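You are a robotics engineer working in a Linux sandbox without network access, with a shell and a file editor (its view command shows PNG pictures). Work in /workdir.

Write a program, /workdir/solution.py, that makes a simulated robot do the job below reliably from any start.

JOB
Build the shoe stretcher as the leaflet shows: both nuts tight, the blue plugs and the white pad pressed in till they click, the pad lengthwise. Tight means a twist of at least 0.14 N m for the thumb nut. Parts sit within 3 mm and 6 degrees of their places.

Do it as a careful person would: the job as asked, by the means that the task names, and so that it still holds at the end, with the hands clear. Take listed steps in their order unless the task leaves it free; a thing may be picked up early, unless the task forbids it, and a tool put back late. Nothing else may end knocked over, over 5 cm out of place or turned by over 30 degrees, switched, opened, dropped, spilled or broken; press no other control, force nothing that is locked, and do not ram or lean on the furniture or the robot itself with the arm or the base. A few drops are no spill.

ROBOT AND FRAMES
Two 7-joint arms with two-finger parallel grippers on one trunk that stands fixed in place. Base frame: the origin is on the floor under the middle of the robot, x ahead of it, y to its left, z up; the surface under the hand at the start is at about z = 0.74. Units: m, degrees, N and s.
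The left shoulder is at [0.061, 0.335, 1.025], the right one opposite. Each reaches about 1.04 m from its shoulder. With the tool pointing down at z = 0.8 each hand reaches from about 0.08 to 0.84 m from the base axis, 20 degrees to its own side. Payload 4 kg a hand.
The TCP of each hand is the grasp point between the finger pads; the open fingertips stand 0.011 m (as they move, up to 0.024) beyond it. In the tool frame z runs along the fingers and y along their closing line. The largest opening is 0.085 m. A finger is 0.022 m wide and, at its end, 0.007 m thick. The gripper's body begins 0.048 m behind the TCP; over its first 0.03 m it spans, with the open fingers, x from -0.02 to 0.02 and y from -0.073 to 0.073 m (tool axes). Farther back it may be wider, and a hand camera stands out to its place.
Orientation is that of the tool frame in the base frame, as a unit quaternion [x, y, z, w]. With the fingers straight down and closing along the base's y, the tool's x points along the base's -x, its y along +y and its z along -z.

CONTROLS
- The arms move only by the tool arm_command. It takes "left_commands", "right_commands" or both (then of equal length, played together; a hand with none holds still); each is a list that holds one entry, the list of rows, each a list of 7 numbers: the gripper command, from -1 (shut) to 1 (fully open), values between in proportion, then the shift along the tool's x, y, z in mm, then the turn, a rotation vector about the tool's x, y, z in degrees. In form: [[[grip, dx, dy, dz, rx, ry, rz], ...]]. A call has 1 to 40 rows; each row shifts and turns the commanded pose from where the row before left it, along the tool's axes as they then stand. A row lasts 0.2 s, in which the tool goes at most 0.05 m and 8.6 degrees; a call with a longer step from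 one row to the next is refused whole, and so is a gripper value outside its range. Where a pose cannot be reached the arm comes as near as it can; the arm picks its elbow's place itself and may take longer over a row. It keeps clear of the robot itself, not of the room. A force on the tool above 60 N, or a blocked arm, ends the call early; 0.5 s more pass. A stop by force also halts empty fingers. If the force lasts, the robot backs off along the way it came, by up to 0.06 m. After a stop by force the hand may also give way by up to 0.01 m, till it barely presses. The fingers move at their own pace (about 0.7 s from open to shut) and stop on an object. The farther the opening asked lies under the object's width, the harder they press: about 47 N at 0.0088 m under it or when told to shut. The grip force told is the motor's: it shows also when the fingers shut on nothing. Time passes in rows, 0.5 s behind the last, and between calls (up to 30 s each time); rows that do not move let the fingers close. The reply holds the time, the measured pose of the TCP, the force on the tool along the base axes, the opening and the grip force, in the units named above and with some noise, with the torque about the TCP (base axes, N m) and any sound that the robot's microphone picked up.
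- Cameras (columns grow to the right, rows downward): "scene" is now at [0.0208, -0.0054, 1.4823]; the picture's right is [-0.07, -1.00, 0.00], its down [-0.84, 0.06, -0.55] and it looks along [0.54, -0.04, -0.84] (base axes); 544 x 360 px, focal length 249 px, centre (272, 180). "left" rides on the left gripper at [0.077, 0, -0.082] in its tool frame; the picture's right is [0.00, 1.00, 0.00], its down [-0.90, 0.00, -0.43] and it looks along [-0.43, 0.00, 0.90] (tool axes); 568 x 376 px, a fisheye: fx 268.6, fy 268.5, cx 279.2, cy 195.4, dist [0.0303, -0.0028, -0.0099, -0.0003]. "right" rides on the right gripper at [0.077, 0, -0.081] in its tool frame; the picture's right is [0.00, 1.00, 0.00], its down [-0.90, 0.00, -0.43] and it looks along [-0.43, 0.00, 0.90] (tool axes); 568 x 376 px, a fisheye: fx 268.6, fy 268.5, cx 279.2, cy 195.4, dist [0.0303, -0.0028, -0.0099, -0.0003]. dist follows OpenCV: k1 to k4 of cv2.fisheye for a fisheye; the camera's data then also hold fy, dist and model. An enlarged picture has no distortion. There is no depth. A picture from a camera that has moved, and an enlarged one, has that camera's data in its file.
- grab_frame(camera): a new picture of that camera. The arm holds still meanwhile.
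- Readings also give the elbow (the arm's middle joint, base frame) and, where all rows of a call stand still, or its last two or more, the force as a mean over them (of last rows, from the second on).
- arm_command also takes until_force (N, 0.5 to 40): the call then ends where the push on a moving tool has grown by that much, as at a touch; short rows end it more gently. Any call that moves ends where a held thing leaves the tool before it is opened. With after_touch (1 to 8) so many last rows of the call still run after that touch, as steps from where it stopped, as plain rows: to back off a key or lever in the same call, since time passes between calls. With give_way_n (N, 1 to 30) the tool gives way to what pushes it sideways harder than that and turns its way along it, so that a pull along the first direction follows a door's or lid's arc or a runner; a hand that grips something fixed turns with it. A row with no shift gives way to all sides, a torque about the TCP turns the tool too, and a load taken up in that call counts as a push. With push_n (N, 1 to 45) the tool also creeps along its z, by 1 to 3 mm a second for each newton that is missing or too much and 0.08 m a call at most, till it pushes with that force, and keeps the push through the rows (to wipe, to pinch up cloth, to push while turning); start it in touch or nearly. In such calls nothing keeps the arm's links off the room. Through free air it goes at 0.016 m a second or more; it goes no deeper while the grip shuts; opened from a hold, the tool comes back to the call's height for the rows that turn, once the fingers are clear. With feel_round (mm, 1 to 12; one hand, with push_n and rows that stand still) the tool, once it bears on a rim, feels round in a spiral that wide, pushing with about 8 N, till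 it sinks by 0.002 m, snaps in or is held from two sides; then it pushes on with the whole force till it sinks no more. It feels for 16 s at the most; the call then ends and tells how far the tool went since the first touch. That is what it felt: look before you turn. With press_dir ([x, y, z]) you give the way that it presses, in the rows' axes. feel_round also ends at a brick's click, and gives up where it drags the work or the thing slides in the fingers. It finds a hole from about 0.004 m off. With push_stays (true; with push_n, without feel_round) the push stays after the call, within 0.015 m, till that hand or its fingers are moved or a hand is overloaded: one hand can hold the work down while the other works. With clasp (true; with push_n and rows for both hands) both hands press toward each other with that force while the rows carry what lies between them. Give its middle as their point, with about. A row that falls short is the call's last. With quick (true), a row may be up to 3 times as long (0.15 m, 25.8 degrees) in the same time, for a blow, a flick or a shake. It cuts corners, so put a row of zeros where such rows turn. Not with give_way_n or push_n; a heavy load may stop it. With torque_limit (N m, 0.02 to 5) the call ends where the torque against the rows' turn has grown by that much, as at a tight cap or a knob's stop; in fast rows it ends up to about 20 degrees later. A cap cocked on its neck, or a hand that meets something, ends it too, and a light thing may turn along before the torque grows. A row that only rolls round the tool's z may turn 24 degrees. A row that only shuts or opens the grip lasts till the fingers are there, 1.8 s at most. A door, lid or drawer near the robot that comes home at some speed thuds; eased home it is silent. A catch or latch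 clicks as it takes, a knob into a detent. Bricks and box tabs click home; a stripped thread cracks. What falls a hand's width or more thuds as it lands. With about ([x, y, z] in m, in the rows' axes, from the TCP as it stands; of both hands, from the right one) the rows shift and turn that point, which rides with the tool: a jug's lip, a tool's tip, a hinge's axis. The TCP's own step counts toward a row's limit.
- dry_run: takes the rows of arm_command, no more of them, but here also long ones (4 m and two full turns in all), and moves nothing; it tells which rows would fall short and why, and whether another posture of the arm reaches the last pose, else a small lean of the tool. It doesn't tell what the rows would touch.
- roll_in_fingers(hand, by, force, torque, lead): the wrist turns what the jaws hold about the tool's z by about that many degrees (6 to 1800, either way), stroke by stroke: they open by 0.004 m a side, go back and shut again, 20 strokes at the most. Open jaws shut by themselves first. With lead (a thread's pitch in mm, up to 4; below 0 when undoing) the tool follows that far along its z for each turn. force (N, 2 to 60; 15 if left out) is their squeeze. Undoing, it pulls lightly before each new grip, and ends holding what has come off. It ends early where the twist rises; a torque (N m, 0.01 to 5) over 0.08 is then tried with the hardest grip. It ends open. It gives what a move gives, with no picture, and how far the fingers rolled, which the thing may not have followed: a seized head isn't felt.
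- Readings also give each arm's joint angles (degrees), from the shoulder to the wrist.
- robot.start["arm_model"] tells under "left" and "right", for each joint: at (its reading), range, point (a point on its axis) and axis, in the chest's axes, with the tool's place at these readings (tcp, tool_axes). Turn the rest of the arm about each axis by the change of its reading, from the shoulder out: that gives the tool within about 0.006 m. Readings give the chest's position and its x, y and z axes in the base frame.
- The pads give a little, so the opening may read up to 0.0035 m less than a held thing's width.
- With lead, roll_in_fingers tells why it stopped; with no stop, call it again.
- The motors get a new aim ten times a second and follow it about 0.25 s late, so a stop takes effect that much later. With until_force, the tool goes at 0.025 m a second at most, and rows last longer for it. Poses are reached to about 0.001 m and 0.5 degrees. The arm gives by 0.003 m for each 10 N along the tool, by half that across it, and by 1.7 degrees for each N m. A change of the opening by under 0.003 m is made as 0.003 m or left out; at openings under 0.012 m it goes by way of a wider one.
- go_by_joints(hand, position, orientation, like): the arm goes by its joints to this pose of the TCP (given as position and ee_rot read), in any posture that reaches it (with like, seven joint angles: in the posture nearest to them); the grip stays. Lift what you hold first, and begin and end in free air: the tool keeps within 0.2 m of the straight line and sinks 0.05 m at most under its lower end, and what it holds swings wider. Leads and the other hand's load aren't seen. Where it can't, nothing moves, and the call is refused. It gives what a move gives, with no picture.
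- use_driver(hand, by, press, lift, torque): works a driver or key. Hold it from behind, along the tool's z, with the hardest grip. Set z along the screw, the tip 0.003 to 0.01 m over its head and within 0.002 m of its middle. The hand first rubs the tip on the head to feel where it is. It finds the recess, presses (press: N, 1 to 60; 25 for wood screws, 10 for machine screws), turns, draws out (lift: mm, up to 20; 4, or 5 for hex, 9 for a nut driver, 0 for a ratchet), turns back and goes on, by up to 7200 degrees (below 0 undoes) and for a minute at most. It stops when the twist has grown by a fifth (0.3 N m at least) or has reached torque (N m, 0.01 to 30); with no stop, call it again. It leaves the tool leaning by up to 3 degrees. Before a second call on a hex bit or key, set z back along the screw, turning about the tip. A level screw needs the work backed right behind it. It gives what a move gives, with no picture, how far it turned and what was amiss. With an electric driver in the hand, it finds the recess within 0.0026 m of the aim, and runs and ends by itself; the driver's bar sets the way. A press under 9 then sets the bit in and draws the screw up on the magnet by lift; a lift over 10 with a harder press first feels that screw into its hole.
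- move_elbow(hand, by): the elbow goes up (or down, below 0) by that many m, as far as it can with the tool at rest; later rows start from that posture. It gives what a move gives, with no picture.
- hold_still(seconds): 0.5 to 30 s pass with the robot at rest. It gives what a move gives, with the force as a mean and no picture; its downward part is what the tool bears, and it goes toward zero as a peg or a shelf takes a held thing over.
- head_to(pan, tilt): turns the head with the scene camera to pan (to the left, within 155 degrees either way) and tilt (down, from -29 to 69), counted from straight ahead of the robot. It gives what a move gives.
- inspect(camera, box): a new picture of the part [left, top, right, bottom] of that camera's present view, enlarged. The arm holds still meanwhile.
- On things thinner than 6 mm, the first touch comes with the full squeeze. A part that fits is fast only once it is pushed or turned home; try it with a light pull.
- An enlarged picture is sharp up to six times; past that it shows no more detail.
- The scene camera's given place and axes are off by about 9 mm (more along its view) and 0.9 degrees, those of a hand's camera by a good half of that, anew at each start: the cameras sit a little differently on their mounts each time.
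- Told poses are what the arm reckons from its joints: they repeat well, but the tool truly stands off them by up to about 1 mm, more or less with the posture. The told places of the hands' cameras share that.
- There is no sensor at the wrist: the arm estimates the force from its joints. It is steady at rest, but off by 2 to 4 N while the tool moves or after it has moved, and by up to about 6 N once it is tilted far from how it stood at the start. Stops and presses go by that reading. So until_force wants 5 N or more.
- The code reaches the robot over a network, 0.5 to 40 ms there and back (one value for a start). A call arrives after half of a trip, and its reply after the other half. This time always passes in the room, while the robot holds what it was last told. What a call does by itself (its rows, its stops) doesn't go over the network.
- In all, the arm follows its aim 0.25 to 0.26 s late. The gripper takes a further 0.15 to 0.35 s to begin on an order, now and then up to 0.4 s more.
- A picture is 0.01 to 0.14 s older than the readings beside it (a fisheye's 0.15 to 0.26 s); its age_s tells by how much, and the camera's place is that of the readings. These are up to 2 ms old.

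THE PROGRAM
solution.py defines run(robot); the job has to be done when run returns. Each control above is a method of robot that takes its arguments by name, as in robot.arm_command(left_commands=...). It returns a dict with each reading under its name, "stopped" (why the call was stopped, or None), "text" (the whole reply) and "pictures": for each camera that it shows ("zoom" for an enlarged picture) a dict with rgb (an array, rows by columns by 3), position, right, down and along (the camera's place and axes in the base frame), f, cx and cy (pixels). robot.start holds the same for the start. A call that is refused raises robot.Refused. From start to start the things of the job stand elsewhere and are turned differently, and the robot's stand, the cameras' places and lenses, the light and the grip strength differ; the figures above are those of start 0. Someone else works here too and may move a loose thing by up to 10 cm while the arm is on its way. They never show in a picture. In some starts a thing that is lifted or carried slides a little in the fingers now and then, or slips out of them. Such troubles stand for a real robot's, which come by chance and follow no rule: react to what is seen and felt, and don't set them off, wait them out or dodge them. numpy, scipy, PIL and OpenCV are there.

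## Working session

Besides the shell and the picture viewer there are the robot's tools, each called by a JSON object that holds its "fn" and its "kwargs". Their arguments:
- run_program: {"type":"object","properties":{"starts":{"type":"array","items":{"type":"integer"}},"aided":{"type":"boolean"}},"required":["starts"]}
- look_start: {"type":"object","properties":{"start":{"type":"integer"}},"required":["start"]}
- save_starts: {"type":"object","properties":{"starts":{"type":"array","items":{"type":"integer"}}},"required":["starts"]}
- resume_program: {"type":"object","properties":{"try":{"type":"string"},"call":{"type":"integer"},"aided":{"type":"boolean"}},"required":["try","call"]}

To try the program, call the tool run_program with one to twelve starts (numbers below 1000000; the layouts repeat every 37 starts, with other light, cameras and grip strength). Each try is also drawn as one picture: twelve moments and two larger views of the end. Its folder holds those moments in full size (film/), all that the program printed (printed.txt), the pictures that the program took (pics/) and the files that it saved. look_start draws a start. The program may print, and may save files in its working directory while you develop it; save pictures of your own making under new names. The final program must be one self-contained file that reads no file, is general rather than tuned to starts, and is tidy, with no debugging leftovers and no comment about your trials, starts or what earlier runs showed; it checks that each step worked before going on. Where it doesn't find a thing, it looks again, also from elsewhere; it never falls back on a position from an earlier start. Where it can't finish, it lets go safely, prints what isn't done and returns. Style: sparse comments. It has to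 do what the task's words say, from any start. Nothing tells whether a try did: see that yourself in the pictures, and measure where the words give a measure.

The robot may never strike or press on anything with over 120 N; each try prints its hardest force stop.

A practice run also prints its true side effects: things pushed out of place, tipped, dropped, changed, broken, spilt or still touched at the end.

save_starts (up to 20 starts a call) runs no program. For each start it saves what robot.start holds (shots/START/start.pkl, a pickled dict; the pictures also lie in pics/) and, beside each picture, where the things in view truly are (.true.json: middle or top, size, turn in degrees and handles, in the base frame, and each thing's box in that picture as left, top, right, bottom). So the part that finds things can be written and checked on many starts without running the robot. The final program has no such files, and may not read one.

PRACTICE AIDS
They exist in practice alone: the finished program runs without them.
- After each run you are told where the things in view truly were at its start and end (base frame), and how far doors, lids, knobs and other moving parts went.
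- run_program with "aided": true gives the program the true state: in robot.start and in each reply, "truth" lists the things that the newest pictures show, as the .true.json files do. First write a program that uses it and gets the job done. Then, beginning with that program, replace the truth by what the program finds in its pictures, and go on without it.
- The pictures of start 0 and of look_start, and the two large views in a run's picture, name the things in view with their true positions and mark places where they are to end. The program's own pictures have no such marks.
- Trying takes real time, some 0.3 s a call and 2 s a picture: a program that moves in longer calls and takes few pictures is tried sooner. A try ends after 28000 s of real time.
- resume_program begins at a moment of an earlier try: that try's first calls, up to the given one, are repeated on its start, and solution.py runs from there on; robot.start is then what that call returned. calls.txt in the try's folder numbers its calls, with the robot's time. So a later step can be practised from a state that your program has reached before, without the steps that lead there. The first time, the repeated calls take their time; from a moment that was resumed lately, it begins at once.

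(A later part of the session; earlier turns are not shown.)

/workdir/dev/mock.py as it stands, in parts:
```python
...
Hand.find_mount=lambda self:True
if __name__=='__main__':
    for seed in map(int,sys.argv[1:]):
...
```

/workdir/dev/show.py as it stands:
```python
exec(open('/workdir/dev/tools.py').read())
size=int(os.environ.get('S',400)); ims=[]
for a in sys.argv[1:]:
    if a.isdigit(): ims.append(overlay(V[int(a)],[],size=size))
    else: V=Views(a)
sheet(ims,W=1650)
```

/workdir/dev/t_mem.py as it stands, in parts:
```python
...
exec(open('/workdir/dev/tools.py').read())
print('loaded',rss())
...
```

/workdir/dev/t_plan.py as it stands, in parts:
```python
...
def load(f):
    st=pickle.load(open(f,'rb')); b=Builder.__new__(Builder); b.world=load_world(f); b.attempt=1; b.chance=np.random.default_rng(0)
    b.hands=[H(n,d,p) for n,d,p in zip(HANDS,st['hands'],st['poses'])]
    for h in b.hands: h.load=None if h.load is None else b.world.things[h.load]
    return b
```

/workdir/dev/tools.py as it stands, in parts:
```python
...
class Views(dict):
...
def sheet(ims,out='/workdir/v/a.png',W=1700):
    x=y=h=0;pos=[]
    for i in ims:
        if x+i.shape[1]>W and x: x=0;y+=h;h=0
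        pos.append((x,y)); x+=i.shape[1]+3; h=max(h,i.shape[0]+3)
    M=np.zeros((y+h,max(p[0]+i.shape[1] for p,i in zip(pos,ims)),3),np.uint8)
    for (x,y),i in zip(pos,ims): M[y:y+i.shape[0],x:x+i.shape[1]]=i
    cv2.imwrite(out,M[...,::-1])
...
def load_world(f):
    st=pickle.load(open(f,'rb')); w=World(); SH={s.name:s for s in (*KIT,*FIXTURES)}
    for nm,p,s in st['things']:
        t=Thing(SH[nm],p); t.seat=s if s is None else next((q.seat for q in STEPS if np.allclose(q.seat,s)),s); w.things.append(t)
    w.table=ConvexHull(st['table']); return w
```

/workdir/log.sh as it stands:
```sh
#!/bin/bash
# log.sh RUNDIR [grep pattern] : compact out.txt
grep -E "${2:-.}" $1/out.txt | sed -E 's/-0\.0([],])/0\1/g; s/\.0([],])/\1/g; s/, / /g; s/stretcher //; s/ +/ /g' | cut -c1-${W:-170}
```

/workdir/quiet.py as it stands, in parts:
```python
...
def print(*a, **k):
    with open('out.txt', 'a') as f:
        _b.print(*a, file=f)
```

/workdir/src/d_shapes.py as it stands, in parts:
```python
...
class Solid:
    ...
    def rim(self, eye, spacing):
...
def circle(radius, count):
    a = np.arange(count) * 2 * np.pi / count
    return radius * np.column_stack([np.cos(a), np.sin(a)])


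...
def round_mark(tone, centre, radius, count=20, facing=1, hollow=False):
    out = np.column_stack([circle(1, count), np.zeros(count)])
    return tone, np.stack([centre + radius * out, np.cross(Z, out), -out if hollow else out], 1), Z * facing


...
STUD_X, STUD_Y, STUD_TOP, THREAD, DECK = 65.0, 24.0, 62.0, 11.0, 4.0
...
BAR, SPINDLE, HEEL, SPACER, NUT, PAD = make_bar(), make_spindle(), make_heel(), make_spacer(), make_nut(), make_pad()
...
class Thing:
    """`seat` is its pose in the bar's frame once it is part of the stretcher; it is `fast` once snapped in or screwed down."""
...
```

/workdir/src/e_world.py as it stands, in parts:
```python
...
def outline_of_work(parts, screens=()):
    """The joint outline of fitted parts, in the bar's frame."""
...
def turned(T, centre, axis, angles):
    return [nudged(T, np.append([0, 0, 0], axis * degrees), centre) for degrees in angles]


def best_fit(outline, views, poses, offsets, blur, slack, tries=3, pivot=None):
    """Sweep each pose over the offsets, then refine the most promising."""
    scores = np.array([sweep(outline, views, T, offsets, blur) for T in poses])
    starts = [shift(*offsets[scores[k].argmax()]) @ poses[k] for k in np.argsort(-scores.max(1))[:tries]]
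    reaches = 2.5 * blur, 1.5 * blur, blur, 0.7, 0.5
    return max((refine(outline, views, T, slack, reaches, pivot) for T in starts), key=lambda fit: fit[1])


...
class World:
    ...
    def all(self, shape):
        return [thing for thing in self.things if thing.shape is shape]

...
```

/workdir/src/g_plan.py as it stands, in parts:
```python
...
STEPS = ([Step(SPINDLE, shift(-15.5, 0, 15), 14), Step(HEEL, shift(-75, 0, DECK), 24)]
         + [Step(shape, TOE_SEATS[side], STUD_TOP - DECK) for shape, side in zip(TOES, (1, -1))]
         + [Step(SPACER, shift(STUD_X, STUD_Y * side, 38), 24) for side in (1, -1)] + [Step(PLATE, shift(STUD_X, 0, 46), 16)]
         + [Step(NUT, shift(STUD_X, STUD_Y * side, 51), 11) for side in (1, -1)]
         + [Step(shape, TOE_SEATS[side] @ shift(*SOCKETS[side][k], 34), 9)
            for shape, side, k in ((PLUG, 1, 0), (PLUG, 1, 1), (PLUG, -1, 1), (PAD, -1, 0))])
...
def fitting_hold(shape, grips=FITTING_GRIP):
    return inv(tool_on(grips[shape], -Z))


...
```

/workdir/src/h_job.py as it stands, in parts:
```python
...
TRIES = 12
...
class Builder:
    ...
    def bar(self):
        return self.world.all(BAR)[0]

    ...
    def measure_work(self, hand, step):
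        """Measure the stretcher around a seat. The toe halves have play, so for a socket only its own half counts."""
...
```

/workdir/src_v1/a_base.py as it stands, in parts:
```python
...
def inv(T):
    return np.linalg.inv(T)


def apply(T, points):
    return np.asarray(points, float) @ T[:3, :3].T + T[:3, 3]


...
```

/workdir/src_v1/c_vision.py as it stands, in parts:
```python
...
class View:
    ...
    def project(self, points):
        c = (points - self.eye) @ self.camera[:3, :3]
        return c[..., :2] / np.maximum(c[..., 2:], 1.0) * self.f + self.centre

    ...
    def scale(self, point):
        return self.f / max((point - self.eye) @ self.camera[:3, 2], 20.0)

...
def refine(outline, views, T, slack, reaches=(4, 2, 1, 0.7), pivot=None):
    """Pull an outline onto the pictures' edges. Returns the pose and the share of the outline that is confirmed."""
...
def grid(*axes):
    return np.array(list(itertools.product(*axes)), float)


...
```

```bash
cd /workdir; python3 dev/offers.py runs/042_start* | cut -c1-420; S=400 python3 dev/show.py runs/042_start6 52 57 71 74 83 85 91 92
```

```text
-- runs/042_start11 [-3.3  0.7  5.9] [-0.   0.3 -0.2] [-4.   2.8 -2.7] [ 0.1  0.2 -0.1]
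  left bar(-1.5,0s) ; spin(-1,-0.1s) 0.0 !; bloc(-2.8,0) 0.0 1.3 -1.3; ring(0,0) -0.7; ring*(-2.5,-0.1s) ; ring() !; ring(0.1,0) -0.7; plat*(-3.7,0.2) ; plat(-1.8,0.1) -0.7; nut(-1,-0.1) -0.7; plug() !; plug(0,0) -0.7; plug(0.1,0) -0.7; plug(0.7,0) -0.7; pad(-0.6,0) -0.7
  right toe(0.6,0) 0.0; toe(-2.5,-0.1) 0.0; nut(0.5,0) 0.0
-- runs/042_start13 [ 1.8 -1.7  3.2] [-0.1  0.2  0.1] [ 5.5 -0.2 -4.8] [-0.2  0.1 -0.4]
  left bar(0.8,0s) ; spin(-2.4,0) 0.0; bloc*(-1.4,0.7) ; bloc(-1.6,0.1) 0.0; ring(-0.6,0) 0.0; ring(-0.4,0) 0.0 1.3 f f f; plat(-1.6,0) 0.7 f; nut(0.4,0) 0.7 2.0 -0.7 3.2 -2.0 1.4/1.3 !; plug(0.2,0) 1.0/0.7; plug(0.1,0) 1.0/0.7; pad(0.3,0) 1.0/0.7
  right toe(0.9,0.2) 0.0; toe(0.8,0) 0.0; nut(-0.2,0) 0.0; plug(0.1,0) 0.0; pad*(-0.1,0) 
-- runs/042_start17 [  4.   -0.9 -15.6] [0.3 0.7 0.2] [-1.8 -1.1 -6.7] [ 0.4  0.4 -0.4]
  left spin(3,0s) 0.0; bloc(-0.3,-0.3) 0.0; toe(1.2,-0.1) 0.0; ring(-0.6,-0.1) 0.0 f f f f f; ring(-0.8,0) 0.0 1.3; plat*(-1.6,-0.1) ; plat(0,-0.1) 0.7; nut(-0.4,0) 0.7; nut(-0.5,-0.1) 0.7 2.0; plug(-0.1,0) 1.3 !; plug(0.2,0.1) 1.3 ! !; pad(-4.6,0) 1.3
  right bar(-0.6,0.2s) ; toe(-0.1,0) !; toe(0.1,-0.1) 0.0; plug(0.4,0) 0.0
-- runs/042_start2 [ 1.4  6.4 -5.2] [ 0.  -0.3  0.3] [-3.2 -2.5 19.3] [ 0.2 -0.4  0.4]
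  left spin(-1.6,-0.1s) 0.0; bloc*(-0.1,0.3) ; bloc() !; bloc(-0.1,0) 0.0; ring() !; ring(-0.5,0) 0.0 1.3 -1.3; ring(-2.2,0.1) -0.7; plat(-0.8,0) -0.7 0.7 -2.0; nut*(-2.5,0.1) ; nut(0,0.1) -1.3; nut*() ! !; nut(-0.5,0) -1.3; plug(-0.1,0) -1.3; plug(-0.1,0) -1.3; pad(0.3,-0.1) -1.3
  right bar(0.7,0s) ; toe*() !; toe*(0.5,1.3) ; toe(1.1,0.1) 0.0; toe() !; toe(0.6,-0.1) 0.0; nut() !; nut(-1,0.1) ; plug(-0.2,0) 0.0
-- runs/042_start3 [-0.2 -5.3  6.5] [ 0.1  0.3 -0.2] [-4.7 -0.3  5.4] [ 0.3  0.1 -0.3]
  left spin(-2.1,0) 0.0; bloc(-0.4,0) 0.0; ring(0.5,-0.1) 0.0; ring(0.3,0) 0.0 ! !; plat() ! !; plat() ! ! !; plat() ! !; plat() !; plat*() ! !
  right bar(1.2,0.1s) ; toe(1,0.1) 0.0; toe(1.2,-0.1) 0.0
-- runs/042_start5 [-2.6 -1.4  6.6] [-0.2 -0.3  0. ] [-3.5 -2.8  0.5] [-0.6 -0.1  0. ]
  left bar(2.6,0s) ; spin(1.2,0.1s) 0.0; bloc(0.3,-0.3) 0.0 1.3 -1.3 2.6; ring(-0.2,-0.1) 1.3; ring*(2.3,-0.1) ; ring(-0.2,0) 1.3; plat() !; plat(-0.5,-0.1) 1.3; nut() !; nut(-0.4,0) 1.3; nut*(2.6,-0.1) ; nut() !; nut(0,-0.1) 1.3 !; plug() !; plug() ! !; plug(-0.2,0) 1.3; plug() !; plug(1.4,0) ; pad(-0.9,0.2) 1.3
  right toe(-1,0.2) 0.0; toe(-1.9,0) 0.0 0.0 f f f f f 0.0 f f f; plug(2,-0.4) 0.0; plug(0.1,0) 0.0; pad*(-0.6,0) 
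-- runs/042_start6 [ 0.6  8.9 -2.9] [-0.   0.3  0.5] [ 1.   4.3 -2.5] [-0.1 -0.2 -0. ]
  left bar(0,0.1s) ; spin(-0.5,0s) 0.0; bloc*(-2.4,-0.1) ; bloc(-1.9,0) 0.0; ring(-1.1,0) 0.0; ring(-0.4,0.1) 0.0; plat(-2.1,0) 0.0 1.3 -1.3 2.6 ! ! ! ! ! ! ! !; plat(-2.2,0) -2.6; nut(-1.8,-0.1) -1.3 0.0 -2.6 1.3 -3.9 -0.6/1.3 -2.0/-1.3 -2.0/1.3 -0.6/-1.3; nut(-1.8,0.1) -0.9/-0.7 0.4/-0.7
  right toe(-3.2,0.5) ; toe(-0.5,0.2s) 0.0; toe(0.3,0) 0.0; plat*(-6.9,-0.5s) !
-- runs/042_start7 [-0.6  2.1 10.3] [ 0.4  0.3 -0.1] [ 3.9 -3.1 -7. ] [ 0.3 -0.1 -0.4]
  left bar(2.6,0s) ; spin(0.7,-0.2s) 0.0; bloc(0.4,-0.2) 0.0; ring*(2,0) ; ring(0.9,0) 0.0; ring*(1.9,0) ; ring(0.9,0) 0.0; plat*(-0.5,0.1) ; plat(0.8,0) 0.0; nut(0.2,-0.1) 0.0; nut(2.2,0) 0.0; plug(0,0) 0.0; plug() !; plug(0,0) 0.0; plug() ! !; plug(0.1,0) 0.0; pad(-0.8,-0.5) 0.0
  right toe(-0.3,0.2) 0.0; toe(-0.9,0) 0.0
```

View /workdir/v/a.png

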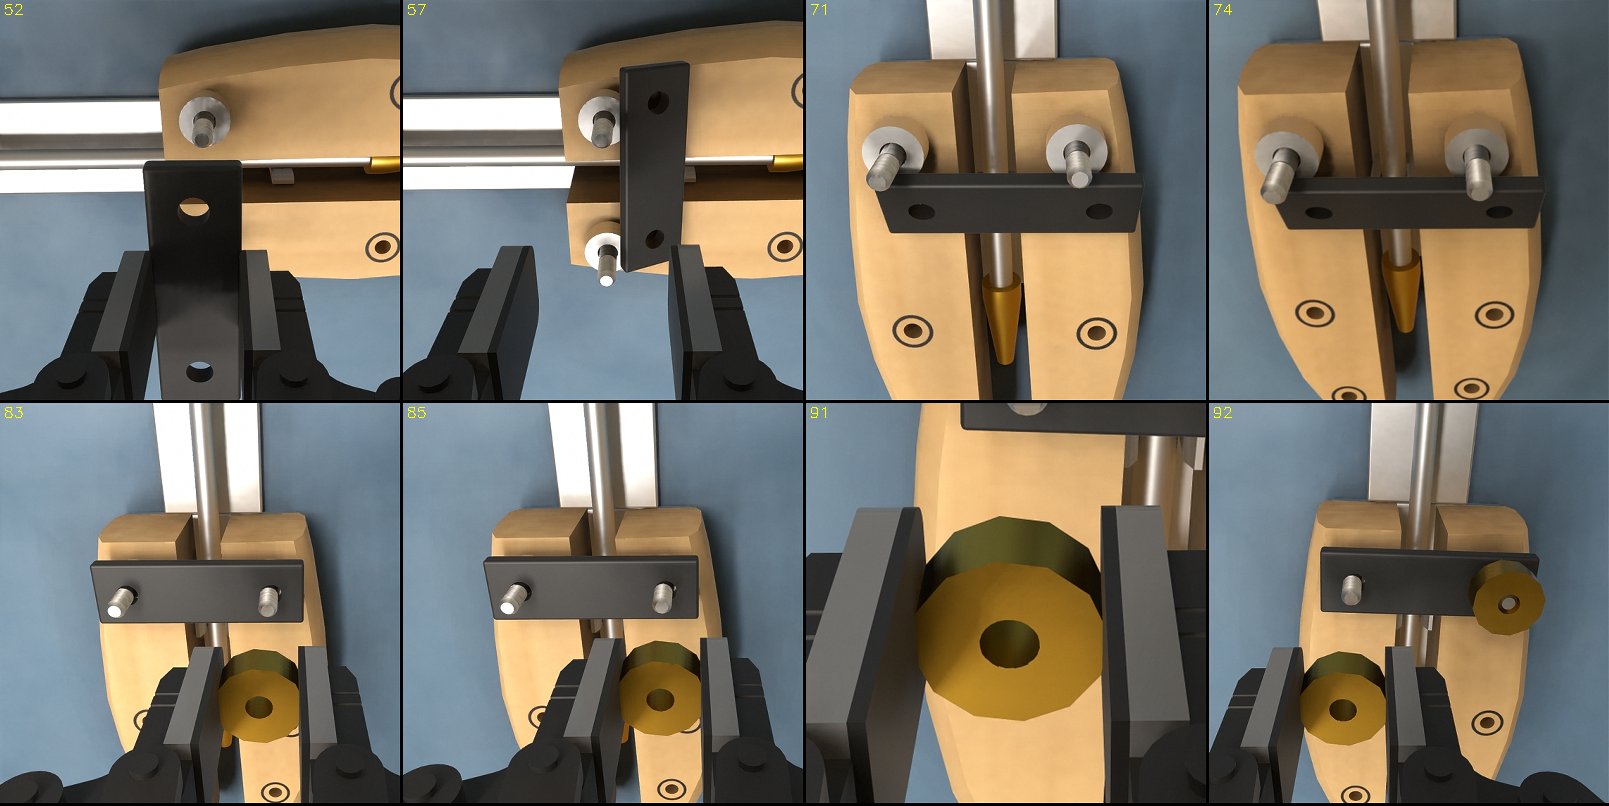

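```bash
cd /workdir && cat > dev/t_stud.py <<'E'
"""t_stud.py RUN:step:view ... : refit the work and show the studs"""
exec(open('/workdir/dev/tools.py').read())
ims=[]
def refit(run,k,n):
    V=Views(run); v=V[n]; w=load_world(f'{run}/ck_{k}.pkl'); step=STEPS[k]
    class H:
        def shoot(s,*a): return v
    b=Builder.__new__(Builder); b.world=w; b.measure_work(H(),step); b.measure_work(H(),step)
    return b,v,step
def crop(v,p,pts,r=11,size=270):
    c=v.project(p); h=r*v.scale(p); k=size/2/h; x0,y0=c-h
    im=cv2.warpAffine(v.rgb,np.array([[k,0,-x0*k],[0,k,-y0*k]]),(size,size),flags=cv2.INTER_CUBIC)
    for u in v.project(pts): cv2.circle(im,tuple(((u-[x0,y0])*k*16).round().astype(int)),10,(0,255,0),-1,cv2.LINE_AA,4)
    cv2.putText(im,str(v.n),(3,14),0,0.5,(255,255,0)); return im
if __name__=='__main__':
  for a in sys.argv[1:]:
    run,k,n=a.split(':'); b,v,step=refit('runs/'+run,int(k),int(n)); B=b.bar.pose
    for s in (1,-1):
        pin=BAR.solids[2+(s<0)]
        pts=np.concatenate([pin.rim(apply(inv(B),v.eye),1)[:,0],round_mark('edge',(STUD_X,STUD_Y*s,STUD_TOP),2,14)[1][:,0]])
        ims.append(crop(v,apply(B,(STUD_X,STUD_Y*s,STUD_TOP-5)),apply(B,pts)))
  sheet(ims)
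E
W=170 ./log.sh runs/042_start13 'checkpoint|^work|aimed|TROUBLE' | sed -n '/checkpoint 5/,/checkpoint 9/p' | cut -c1-60 | tr '\n' ';'; python3 dev/t_stud.py 042_start6:6:52 042_start6:6:79 042_start6:7:83 042_start6:7:85 042_start6:8:92 042_start6:4:44
```

```text
== checkpoint 5 call 178 542s;work 46 [0.5 -0.2 0 0 0 0.2] 0.91;aimed (0 0) [0. 0.];aimed (1.3 0) [0. 0.];work 47 [1.6 -0.5 0 0 0 -0.6] 0.95;== checkpoint 6 call 210 655s;work 50 [-2.8 0 0 0 0 -0.2] 0.97;aimed (0 0) [0.65 0. ];work 51 [-2 0.3 0 0 0 0.3] 0.9;== checkpoint 7 call 234 731s;work 54 [0.6 -1.7 0 0 0 0.2] 0.97;aimed (0 0) [0. 0.];work 55 [1 -1.4 0 0 0 -0.3] 0.97;work 56 [0.1 0.1 0 0 0 0] 0.97;== checkpoint 8 call 267 1174s;work 59 [-2.7 0.9 0 0 0 -3.6] 0.92;aimed (0 0) [0.65 0. ];aimed (1.3 0) [0.65 0. ];aimed (-1.3 0) [0.65 0. ];work 61 [0.1 -0.4 0 0 0 -0.1] 0.92;aimed (2.6 0) [0.65 0. ];aimed (-2.6 0) [0.65 0. ];aimed (0.7 1.3) [0.65 0. ];work 62 [2.9 1.7 0 0 0 -0.5] 0.96;work 63 [-0.1 0 0 0 0 0] 0.96;== checkpoint 9 call 337 1677s;Traceback (most recent call last):
  File "/workdir/dev/t_stud.py", line 17, in <module>
    run,k,n=a.split(':'); b,v,step=refit('runs/'+run,int(k),int(n)); B=b.bar.pose
                                   ~~~~~^^^^^^^^^^^^^^^^^^^^^^^^^^^
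  File "/workdir/dev/t_stud.py", line 8, in refit
    b=Builder.__new__(Builder); b.world=w; b.measure_work(H(),step); b.measure_work(H(),step)
                                           ~~~~~~~~~~~~~~^^^^^^^^^^
  File "/workdir/src/h_job.py", line 175, in measure_work
    raise Trouble("the bar is not where it was", self.bar)
Trouble: the bar is not where it was
```

View /workdir/v/a.png

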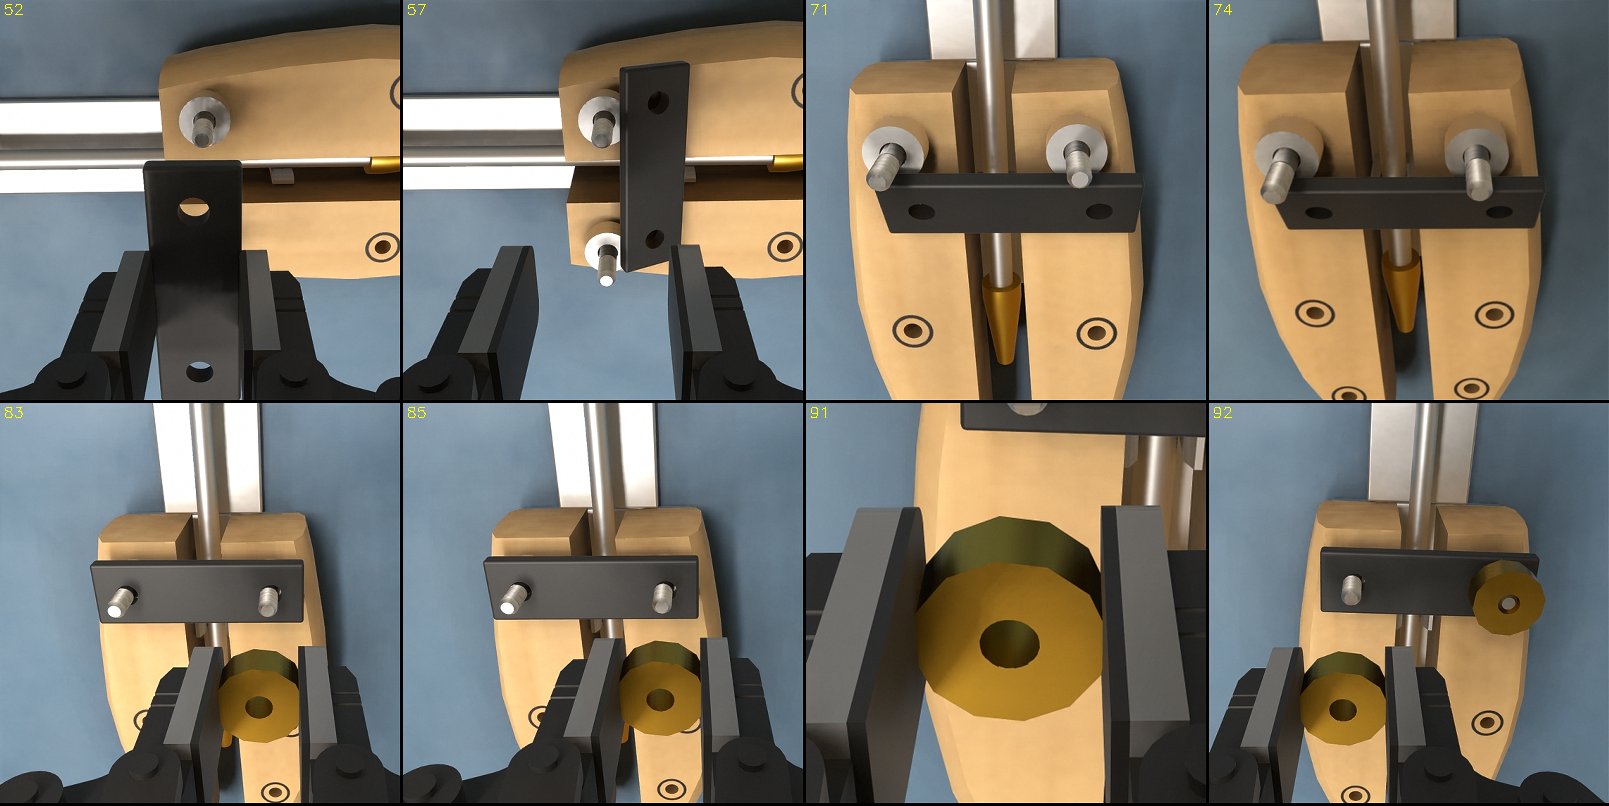

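```bash
cd /workdir; python3 dev/t_stud.py 042_start6:6:52 042_start6:6:79 042_start6:7:83 042_start6:7:85 042_start6:8:92 042_start13:8:59 042_start13:8:61 042_start13:7:54 042_start13:5:46 && cp v/a.png v/stud.png
```

```text
Traceback (most recent call last):
  File "/workdir/dev/t_stud.py", line 17, in <module>
    run,k,n=a.split(':'); b,v,step=refit('runs/'+run,int(k),int(n)); B=b.bar.pose
                                   ~~~~~^^^^^^^^^^^^^^^^^^^^^^^^^^^
  File "/workdir/dev/t_stud.py", line 8, in refit
    b=Builder.__new__(Builder); b.world=w; b.measure_work(H(),step); b.measure_work(H(),step)
                                           ~~~~~~~~~~~~~~^^^^^^^^^^
  File "/workdir/src/h_job.py", line 175, in measure_work
    raise Trouble("the bar is not where it was", self.bar)
Trouble: the bar is not where it was
```

View /workdir/v/stud.png

```text
The path /workdir/v/stud.png does not exist. Please provide a valid path.
```

```bash
cd /workdir && sed -i 's/^ims=\[\]/ims=[]\ndef dbg(*a): print(*a)/' dev/t_stud.py && python3 dev/t_stud.py 042_start6:6:52 042_start6:6:79 042_start6:7:83 042_start6:7:85 042_start6:8:92 042_start13:8:59 042_start13:8:61 042_start13:7:54 042_start13:5:46 2>&1 | head -30; python3 - <<'E'
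import pickle
st=pickle.load(open('/workdir/runs/042_start6/ck_6.pkl','rb'))
for n,p,s in st['things']:
    if s is not None: print(n,p[:3,3].round(),s[:3,3].round())
E
```

```text
work 52 [ 0.02 -2.76 -0.01  0.   -0.   -0.23] 0.67
find_work 52 [  8.61  17.46   0.    -0.     0.   -16.73] 0.22
Traceback (most recent call last):
  File "/workdir/dev/t_stud.py", line 18, in <module>
    run,k,n=a.split(':'); b,v,step=refit('runs/'+run,int(k),int(n)); B=b.bar.pose
                                   ~~~~~^^^^^^^^^^^^^^^^^^^^^^^^^^^
  File "/workdir/dev/t_stud.py", line 9, in refit
    b=Builder.__new__(Builder); b.world=w; b.measure_work(H(),step); b.measure_work(H(),step)
                                           ~~~~~~~~~~~~~~^^^^^^^^^^
  File "/workdir/src/h_job.py", line 175, in measure_work
    raise Trouble("the bar is not where it was", self.bar)
Trouble: the bar is not where it was
stretcher spindle [456. 114. 755.] [-16.   0.  15.]
stretcher bar [456.  99. 740.] [0. 0. 0.]
left toe half [480.  34. 744.] [65. 24.  4.]
right toe half [432.  34. 744.] [ 65. -24.   4.]
heel block [456. 174. 744.] [-75.   0.   4.]
spacer ring [480.  34. 778.] [65. 24. 38.]
spacer ring [432.  34. 778.] [ 65. -24.  38.]
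```

```bash
cd /workdir && sed -i 's/^def dbg(\*a): print(\*a)/World.find_work=lambda s,v: True/' dev/t_stud.py && python3 dev/t_stud.py 042_start6:6:52 042_start6:6:79 042_start6:7:83 042_start6:7:85 042_start6:8:92 042_start13:8:59 042_start13:8:61 042_start13:7:54 042_start13:5:46 && cp v/a.png v/stud.png
```

```text
(no output)
```

View /workdir/v/stud.png

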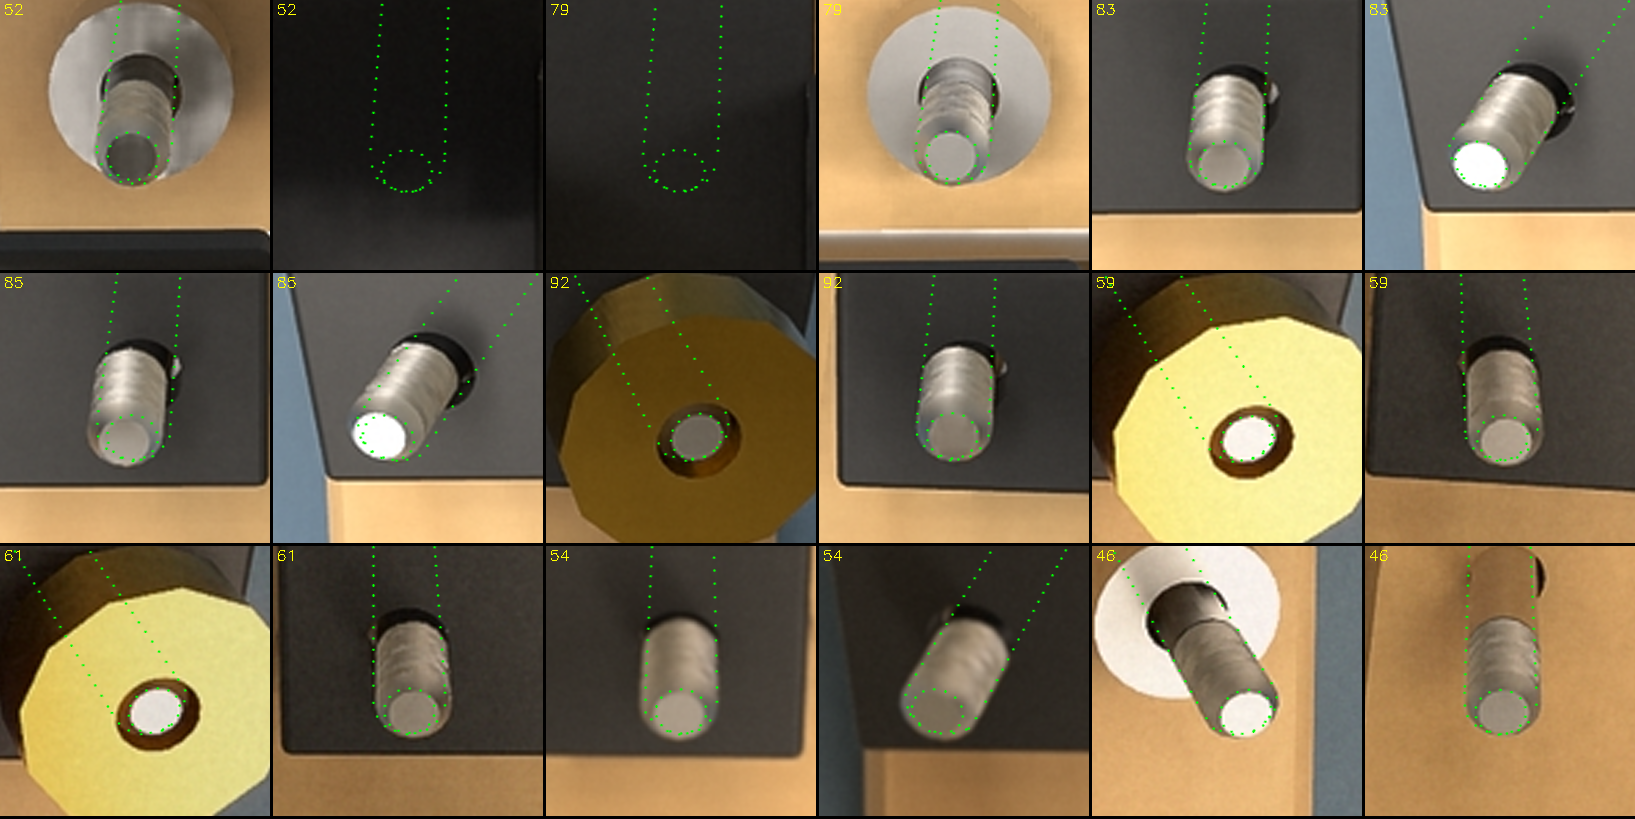

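```bash
cd /workdir; cat > dev/slips.py <<'E'
import sys,re
for d in sys.argv[1:]:
    L=open(d+'/out.txt').read().split('\n'); C={int(l.split()[0]):l.split() for l in open(d+'/calls.txt') if l[0].isdigit()}
    for i,l in enumerate(L):
        if 'slipped' in l:
            n=int(l.split()[-1]); j=max(k for k in range(i) if L[k].startswith('  grasp'))
            print(d[5:],l[13:-27],n,[x.split()[0] if '>>' not in x else x[6:110] for x in L[j+1:i]],[round(float(C[k][1])-float(C[k-1][1]),1) for k in range(n-3,n+1) if k in C and k-1 in C])
E
python3 dev/slips.py runs/042_start* runs/035_start* | cut -c1-260
```

```text
042_start11 the spacer ring sli 222 ['STOP left 222 stopped in row 5 (left hand): the held thing left the tool; the commanded pose is now the '] [3.0, 1.3, 1.1, 1.6]
042_start11 the pressure plug sli 359 ['STOP right 359 stopped in row 11 (right hand): the held thing left the tool; the commanded pose is now t'] [2.9, 1.6, 1.1, 3.4]
042_start2 the heel block sl 82 ['STOP left 82 stopped in row 7 (left hand): the held thing left the tool; the commanded pose is now the m'] [3.0, 2.0, 1.1, 2.1]
042_start2 the left toe half sli 121 ['STOP right 121 stopped in row 3 (right hand): the held thing left the tool; the commanded pose is now th'] [1.2, 2.9, 1.5, 1.6]
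042_start2 the right toe half sli 176 ['STOP right 176 stopped in row 10 (right hand): the held thing left the tool; the commanded pose is now t'] [2.9, 1.6, 1.1, 2.4]
042_start2 the spacer ring sli 220 [] [1.2, 2.9, 1.5, 1.1]
042_start2 the thumb nut sli 374 ['STOP left 374 stopped in row 5 (left hand): the held thing left the tool; the commanded pose is now the '] [2.9, 1.5, 1.2, 1.4]
042_start2 the thumb nut sli 391 ['STOP left 391 stopped in row 21 (left hand): the held thing left the tool; the commanded pose is now the', 'left arm_command heard: thud [561. 158. 888.] 1006.3'] [2.9, 1.4, 1.1, 5.5]
042_start5 the link plate sli 271 ['STOP left 271 stopped in row 7 (left hand): the held thing left the tool; the commanded pose is now the '] [2.9, 2.0, 1.1, 1.9]
042_start5 the thumb nut sli 312 ['STOP left 312 stopped in row 7 (left hand): the held thing left the tool; the commanded pose is now the '] [2.9, 1.5, 1.1, 2.0]
042_start5 the thumb nut sli 368 ['STOP left 368 stopped in row 3 (left hand): the held thing left the tool; the commanded pose is now the '] [1.1, 2.9, 1.6, 1.3]
042_start5 the pressure plug sli 427 ['STOP right 427 stopped in row 11 (right hand): the held thing left the tool; the commanded pose is now t'] [2.9, 1.5, 1.2, 3.5]
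042_start5 the pressure plug sli 451 ['both', 'travel', 'STOP left 451 stopped in row 5 (left hand): the held thing left the tool; the commanded pose is now the '] [1.4, 1.5, 4.3, 1.5]
042_start5 the pressure plug sli 512 ['both', 'travel', 'STOP left 512 stopped in row 26 (left hand): the held thing left the tool; the commanded pose is now the'] [1.5, 1.7, 4.2, 6.0]
042_start6 the link plate sli 247 ['travel', 'hold', 'work', 'aimed', 'sinks', 'aimed', 'sinks', 'aimed', 'sinks', 'travel', 'hold', 'work', 'aimed', 'STOP left 247 stopped in row 2 (left hand): the held thing left the tool; the commanded pose is now the '] [1
042_start7 the pressure plug sli 344 ['STOP right 344 stopped in row 23 (right hand): the held thing left the tool; the commanded pose is now t'] [2.9, 1.8, 1.1, 5.9]Traceback (most recent call last):
  File "/workdir/dev/slips.py", line 6, in <module>
    n=int(l.split()[-1]); j=max(k for k in range(i) if L[k].startswith('  grasp'))
                            ~~~^^^^^^^^^^^^^^^^^^^^^^^^^^^^^^^^^^^^^^^^^^^^^^^^^^^
ValueError: max() iterable argument is empty
```

```bash
cd /workdir && sed -n '232,250p' runs/042_start6/calls.txt; grep -n -B12 -A3 "plate slipped" runs/041_start7/out.txt | cut -c1-200 | tail -22; ls runs/042_start6/pics | sed -n '50,62p' | tr '\n' ' '
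```

```text
232 479.0 s arm_command
233 480.3 s arm_command
234 481.2 s arm_command
235 482.1 s arm_command
236 483.0 s arm_command
237 484.0 s arm_command
238 490.5 s arm_command
239 491.9 s arm_command
240 493.3 s arm_command
241 495.0 s arm_command
242 495.0 s inspect
243 495.1 s inspect
244 496.8 s arm_command
245 497.7 s arm_command
246 498.7 s arm_command
247 499.9 s arm_command
248 501.3 s arm_command
249 503.2 s arm_command
250 506.9 s arm_command
172-   travel left [-0.1, 0.7, -0.1, 0.1, -0.2, -0.1] [  4.  56.  18.  71. -29.  60. -67.] [-11.  56. -12.  70.  -0.  55. -86.]
173-hold link plate 42 kept [-0.7, 0.1, 0.7, 0.0, 0.0, 0.1] 1.0 slid [-0.8, 0.1, 1.2, -0.0, 2.1, 0.3] 1.0
174-   travel left [-0.1, 0.3, -0.8, -0.2, 0.3, 0.3] [ 1. 52.  3. 69. -3. 60.  2.] [ -6.  52. -13.  69.  12.  60.  -7.]
175-  as thought 0.96
176-confirm link plate 43 [-1.9, 1.0, -0.0, -0.1, 0.0, 0.2] 0.96
177-pick left link plate [658.43 331.3  742.42] lean 0.0 fit 14 [-0.3, 1.1, 0.3, 0.3, -0.1, -0.0] None
178-  grasp 22.0 22 46.8
179-   travel left [1.1, -0.7, 1.1, -0.4, 0.3, 0.2] [ 39.  29.   3. 106.  -3.  44. -35.] [ 24.  31. -19. 106.  13.  45. -51.]
180-hold link plate 44 kept [1.3, 0.0, 0.5, 0.0, 0.0, 0.0] 1.0 slid [0.7, -0.0, 1.7, 0.0, -0.9, 0.1] 1.0
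181-work 45 [-0.7, -1.4, 0.0, 0.0, 0.0, -0.7] 0.95
182-aimed (0, 0) [0.65 0.  ]
183-   >> STOP left 336 stopped in row 22 (left hand): the held thing left the tool; the commanded pose is now the measured one
184:!! TROUBLE 1 the link plate slipped out of the fingers 336
185-   travel left [0.1, -0.1, -0.5, 0.1, 0.1, 0.1] [ 66.  21.  18.  92.  20.  65. -87.] [  37.   22.  -23.   91.   36.   71. -101.]
186-   travel left [0.3, 0.1, -0.5, 0.1, 0.1, 0.1] [  80.    9.   13.  107.   25.   69. -107.] [  34.   12.  -42.  107.   34.   75. -118.]
187-find_work 46 [-1.2, -9.7, -0.0, 0.0, -0.0, 0.0] 0.65
082_zoom.png 089_zoom.json 089_zoom.png 095_zoom.json 095_zoom.png 103_zoom.json 103_zoom.png 104_zoom.json 104_zoom.png 115_zoom.json 115_zoom.png 119_zoom.json 119_zoom.png 
```

```bash
cd /workdir
cat > dev/t_depth.py <<'E'
exec(open('/workdir/dev/tools.py').read())
import re
for run in sys.argv[1:]:
    V=Views(run); L=open(run+'/out.txt').read().split('\n'); k=None; print(run)
    for i,l in enumerate(L):
        if m:=re.match(r'== checkpoint (\d+)',l): k=int(m[1])
        if l.startswith('work') and L[i+1].startswith('aimed') and 1<=k<=8:
            v=V[int(l.split()[1])]; w=load_world(f'{run}/ck_{k}.pkl'); step=STEPS[k]; bar=w.all(BAR)[0]
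            offs=[]
            for x in L[i+1:]:
                if x.startswith('aimed'):
                    n=[float(t) for t in re.findall(r'-?\d+\.?\d*',x)]; offs.append(f'{n[0]+n[2]:.1f}'+(f'/{n[1]+n[3]:.1f}' if n[1]+n[3] else ''))
                elif x.startswith('  sinks') and offs[-1][-1] not in '+x': offs[-1]+='+' if float(x.split()[1])<5.3 else 'x'
                elif x.startswith(('work','!!','==')): break
            held=Thing(step.shape,v.tool@fitting_hold(step.shape)); o=outline_of_work(w.work,[held])
            top=step.seat[:3,3]+step.entry*Z; target=apply(bar.pose,top)
            T,s=best_fit(o,[v],turned(bar.pose,target,Z,(-3,-1.5,0,1.5,3)),grid(range(-7,8),range(-7,8),[0]),1,(3,3,.1,.02,.02,2),2,target)
            U,s2=refine(o,[v],T,(3,3,3,.02,.02,2),(1.5,1,.7,.5),apply(T,top))
            print('  ',v.m['hand'][0],step.shape.name[:9].ljust(9),(v.tool[:3,:3].T@(apply(U,top)-apply(T,top))).round(1),round(s,2),round(s2,2),*offs)
E
python3 dev/t_depth.py runs/042_start{6,13,2} > /tmp/a.txt & python3 dev/t_depth.py runs/042_start{11,17,5} > /tmp/b.txt; wait; cat /tmp/a.txt /tmp/b.txt
```

```text
runs/042_start6
   l heel bloc [ 0.1 -0.  -0.8] 0.96 0.94 0.0+
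   r left toe  [ 0.   0.2 -0.7] 1.0 1.0 0.0+
   r right toe [ 0.  -0.  -0.1] 0.97 0.97 0.0+
   l spacer ri [ 0.5  0.4 -1.4] 0.81 0.87 0.0+
   l spacer ri [ 0.2 -0.  -0.8] 0.85 0.89 0.0+
   l link plat [-0.1 -0.   0.4] 0.97 0.97 0.0x 1.3x -1.3x
   l link plat [-0.3 -0.   0.7] 0.96 0.94 2.6
   l link plat [ 0.1  0.1 -0.2] 0.85 0.86 -2.6+
   l thumb nut [ 0.4  0.1 -0.8] 0.76 0.79 -1.3x 0.0x -2.6x
   l thumb nut [ 0.4 -0.1 -0.6] 0.8 0.81 1.3x -3.9x -0.6/1.3x
   l thumb nut [ 0.5 -0.1 -0.9] 0.8 0.8 -2.0/-1.3x -2.0/1.3x -0.6/-1.3+
   l thumb nut [-0.  0.  0.] 0.88 0.88 -0.9/-0.7x 0.4/-0.7+
runs/042_start13
   l heel bloc [ 0.2  0.  -0.6] 0.97 0.94 0.0+
   r left toe  [ 0.1  0.3 -1.2] 0.96 0.95 0.0+
   r right toe [ 0.  -0.3 -0.9] 0.98 0.98 0.0+
   l spacer ri [-0.1 -0.   0.2] 0.93 0.93 0.0+
   l spacer ri [-0.2  0.   0.4] 0.92 0.9 0.0x 1.3+
   l link plat [-0.3  0.2  0.6] 0.97 0.96 0.7+
   r thumb nut [ 0.2  0.1 -0.2] 0.94 0.95 0.0+
   l thumb nut [ 0.  0. -0.] 0.92 0.91 0.7x 2.0x -0.7x
   l thumb nut [-0.2  0.1  0.2] 0.92 0.91 3.2x -2.0x 1.4/1.3+
runs/042_start2
   l heel bloc [ 0.   0.  -0.2] 0.88 0.88 0.0+
   r left toe  [-0.   0.1 -0.5] 0.99 0.99 0.0+
   r right toe [-0.   0.   0.2] 0.95 0.95 0.0+
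   l spacer ri [ 0.  0. -0.] 0.91 0.91 0.0x 1.3x -1.3+
   l spacer ri [-0.   0.   0.1] 0.94 0.93 -0.7+
   l link plat [-0.4 -0.1  1. ] 0.94 0.94 -0.7x 0.7x -2.0+
   l thumb nut [-0.3 -0.   0.6] 0.93 0.94 -1.3+
   l thumb nut [-0.4  0.2  0.9] 0.91 0.9 -1.3+
runs/042_start11
   l heel bloc [-0.1  0.1 -0.8] 0.99 1.0 0.0x 1.3x -1.3+
   r left toe  [-0.   0.  -0.1] 0.95 0.95 0.0+
   r right toe [0.  0.  0.3] 0.99 0.99 0.0+
   l spacer ri [ 0.5  0.2 -1. ] 0.84 0.85 -0.7+
   l spacer ri [ 0.1  0.  -0.2] 0.83 0.84 -0.7+
   l link plat [ 0.1 -0.  -0.2] 0.94 0.93 -0.7+
   l thumb nut [ 0.2  0.1 -0.6] 0.77 0.75 -0.7+
   r thumb nut [-0.  0.  0.] 0.93 0.93 0.0+
runs/042_start17
   l heel bloc [ 0.4 -0.  -1.5] 1.0 0.99 0.0+
   l left toe  [-0.   0.2 -1.1] 0.98 0.97 0.0+
   r right toe [-0.  -0.1 -0.6] 0.95 0.95 0.0+
   l spacer ri [ 0.4  0.  -0.7] 0.92 0.92 0.0+
   l spacer ri [ 0.3 -0.1 -0.7] 0.96 0.96 0.0x 1.3+
   l link plat [-0.1 -0.1  0.4] 0.94 0.94 0.7+
   l thumb nut [ 0.4 -0.  -0.6] 0.92 0.9 0.7+
   l thumb nut [ 0.3 -0.1 -0.4] 0.88 0.86 0.7x 2.0+
runs/042_start5
   l heel bloc [ 0.1 -0.  -0.3] 0.83 0.86 2.6+
   r left toe  [ 0.   0.  -0.2] 1.0 1.0 0.0+
   r right toe [-0.  -0.1 -0.1] 0.8 0.79 0.0+
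   r right toe [-0.  -0.1 -0.2] 0.76 0.76 0.0+
   r right toe [0.  0.  0.1] 0.78 0.78 0.0+
   l spacer ri [ 0.1  0.  -0.1] 0.79 0.79 1.3+
   l spacer ri [ 0.  -0.  -0.2] 0.87 0.89 1.3+
   l link plat [ 0.1 -0.  -0.3] 0.94 0.93 1.3+
   l thumb nut [ 0.1 -0.  -0.1] 0.77 0.77 1.3+
   l thumb nut [-0.5  0.2  0.7] 0.88 0.89 1.3+
```

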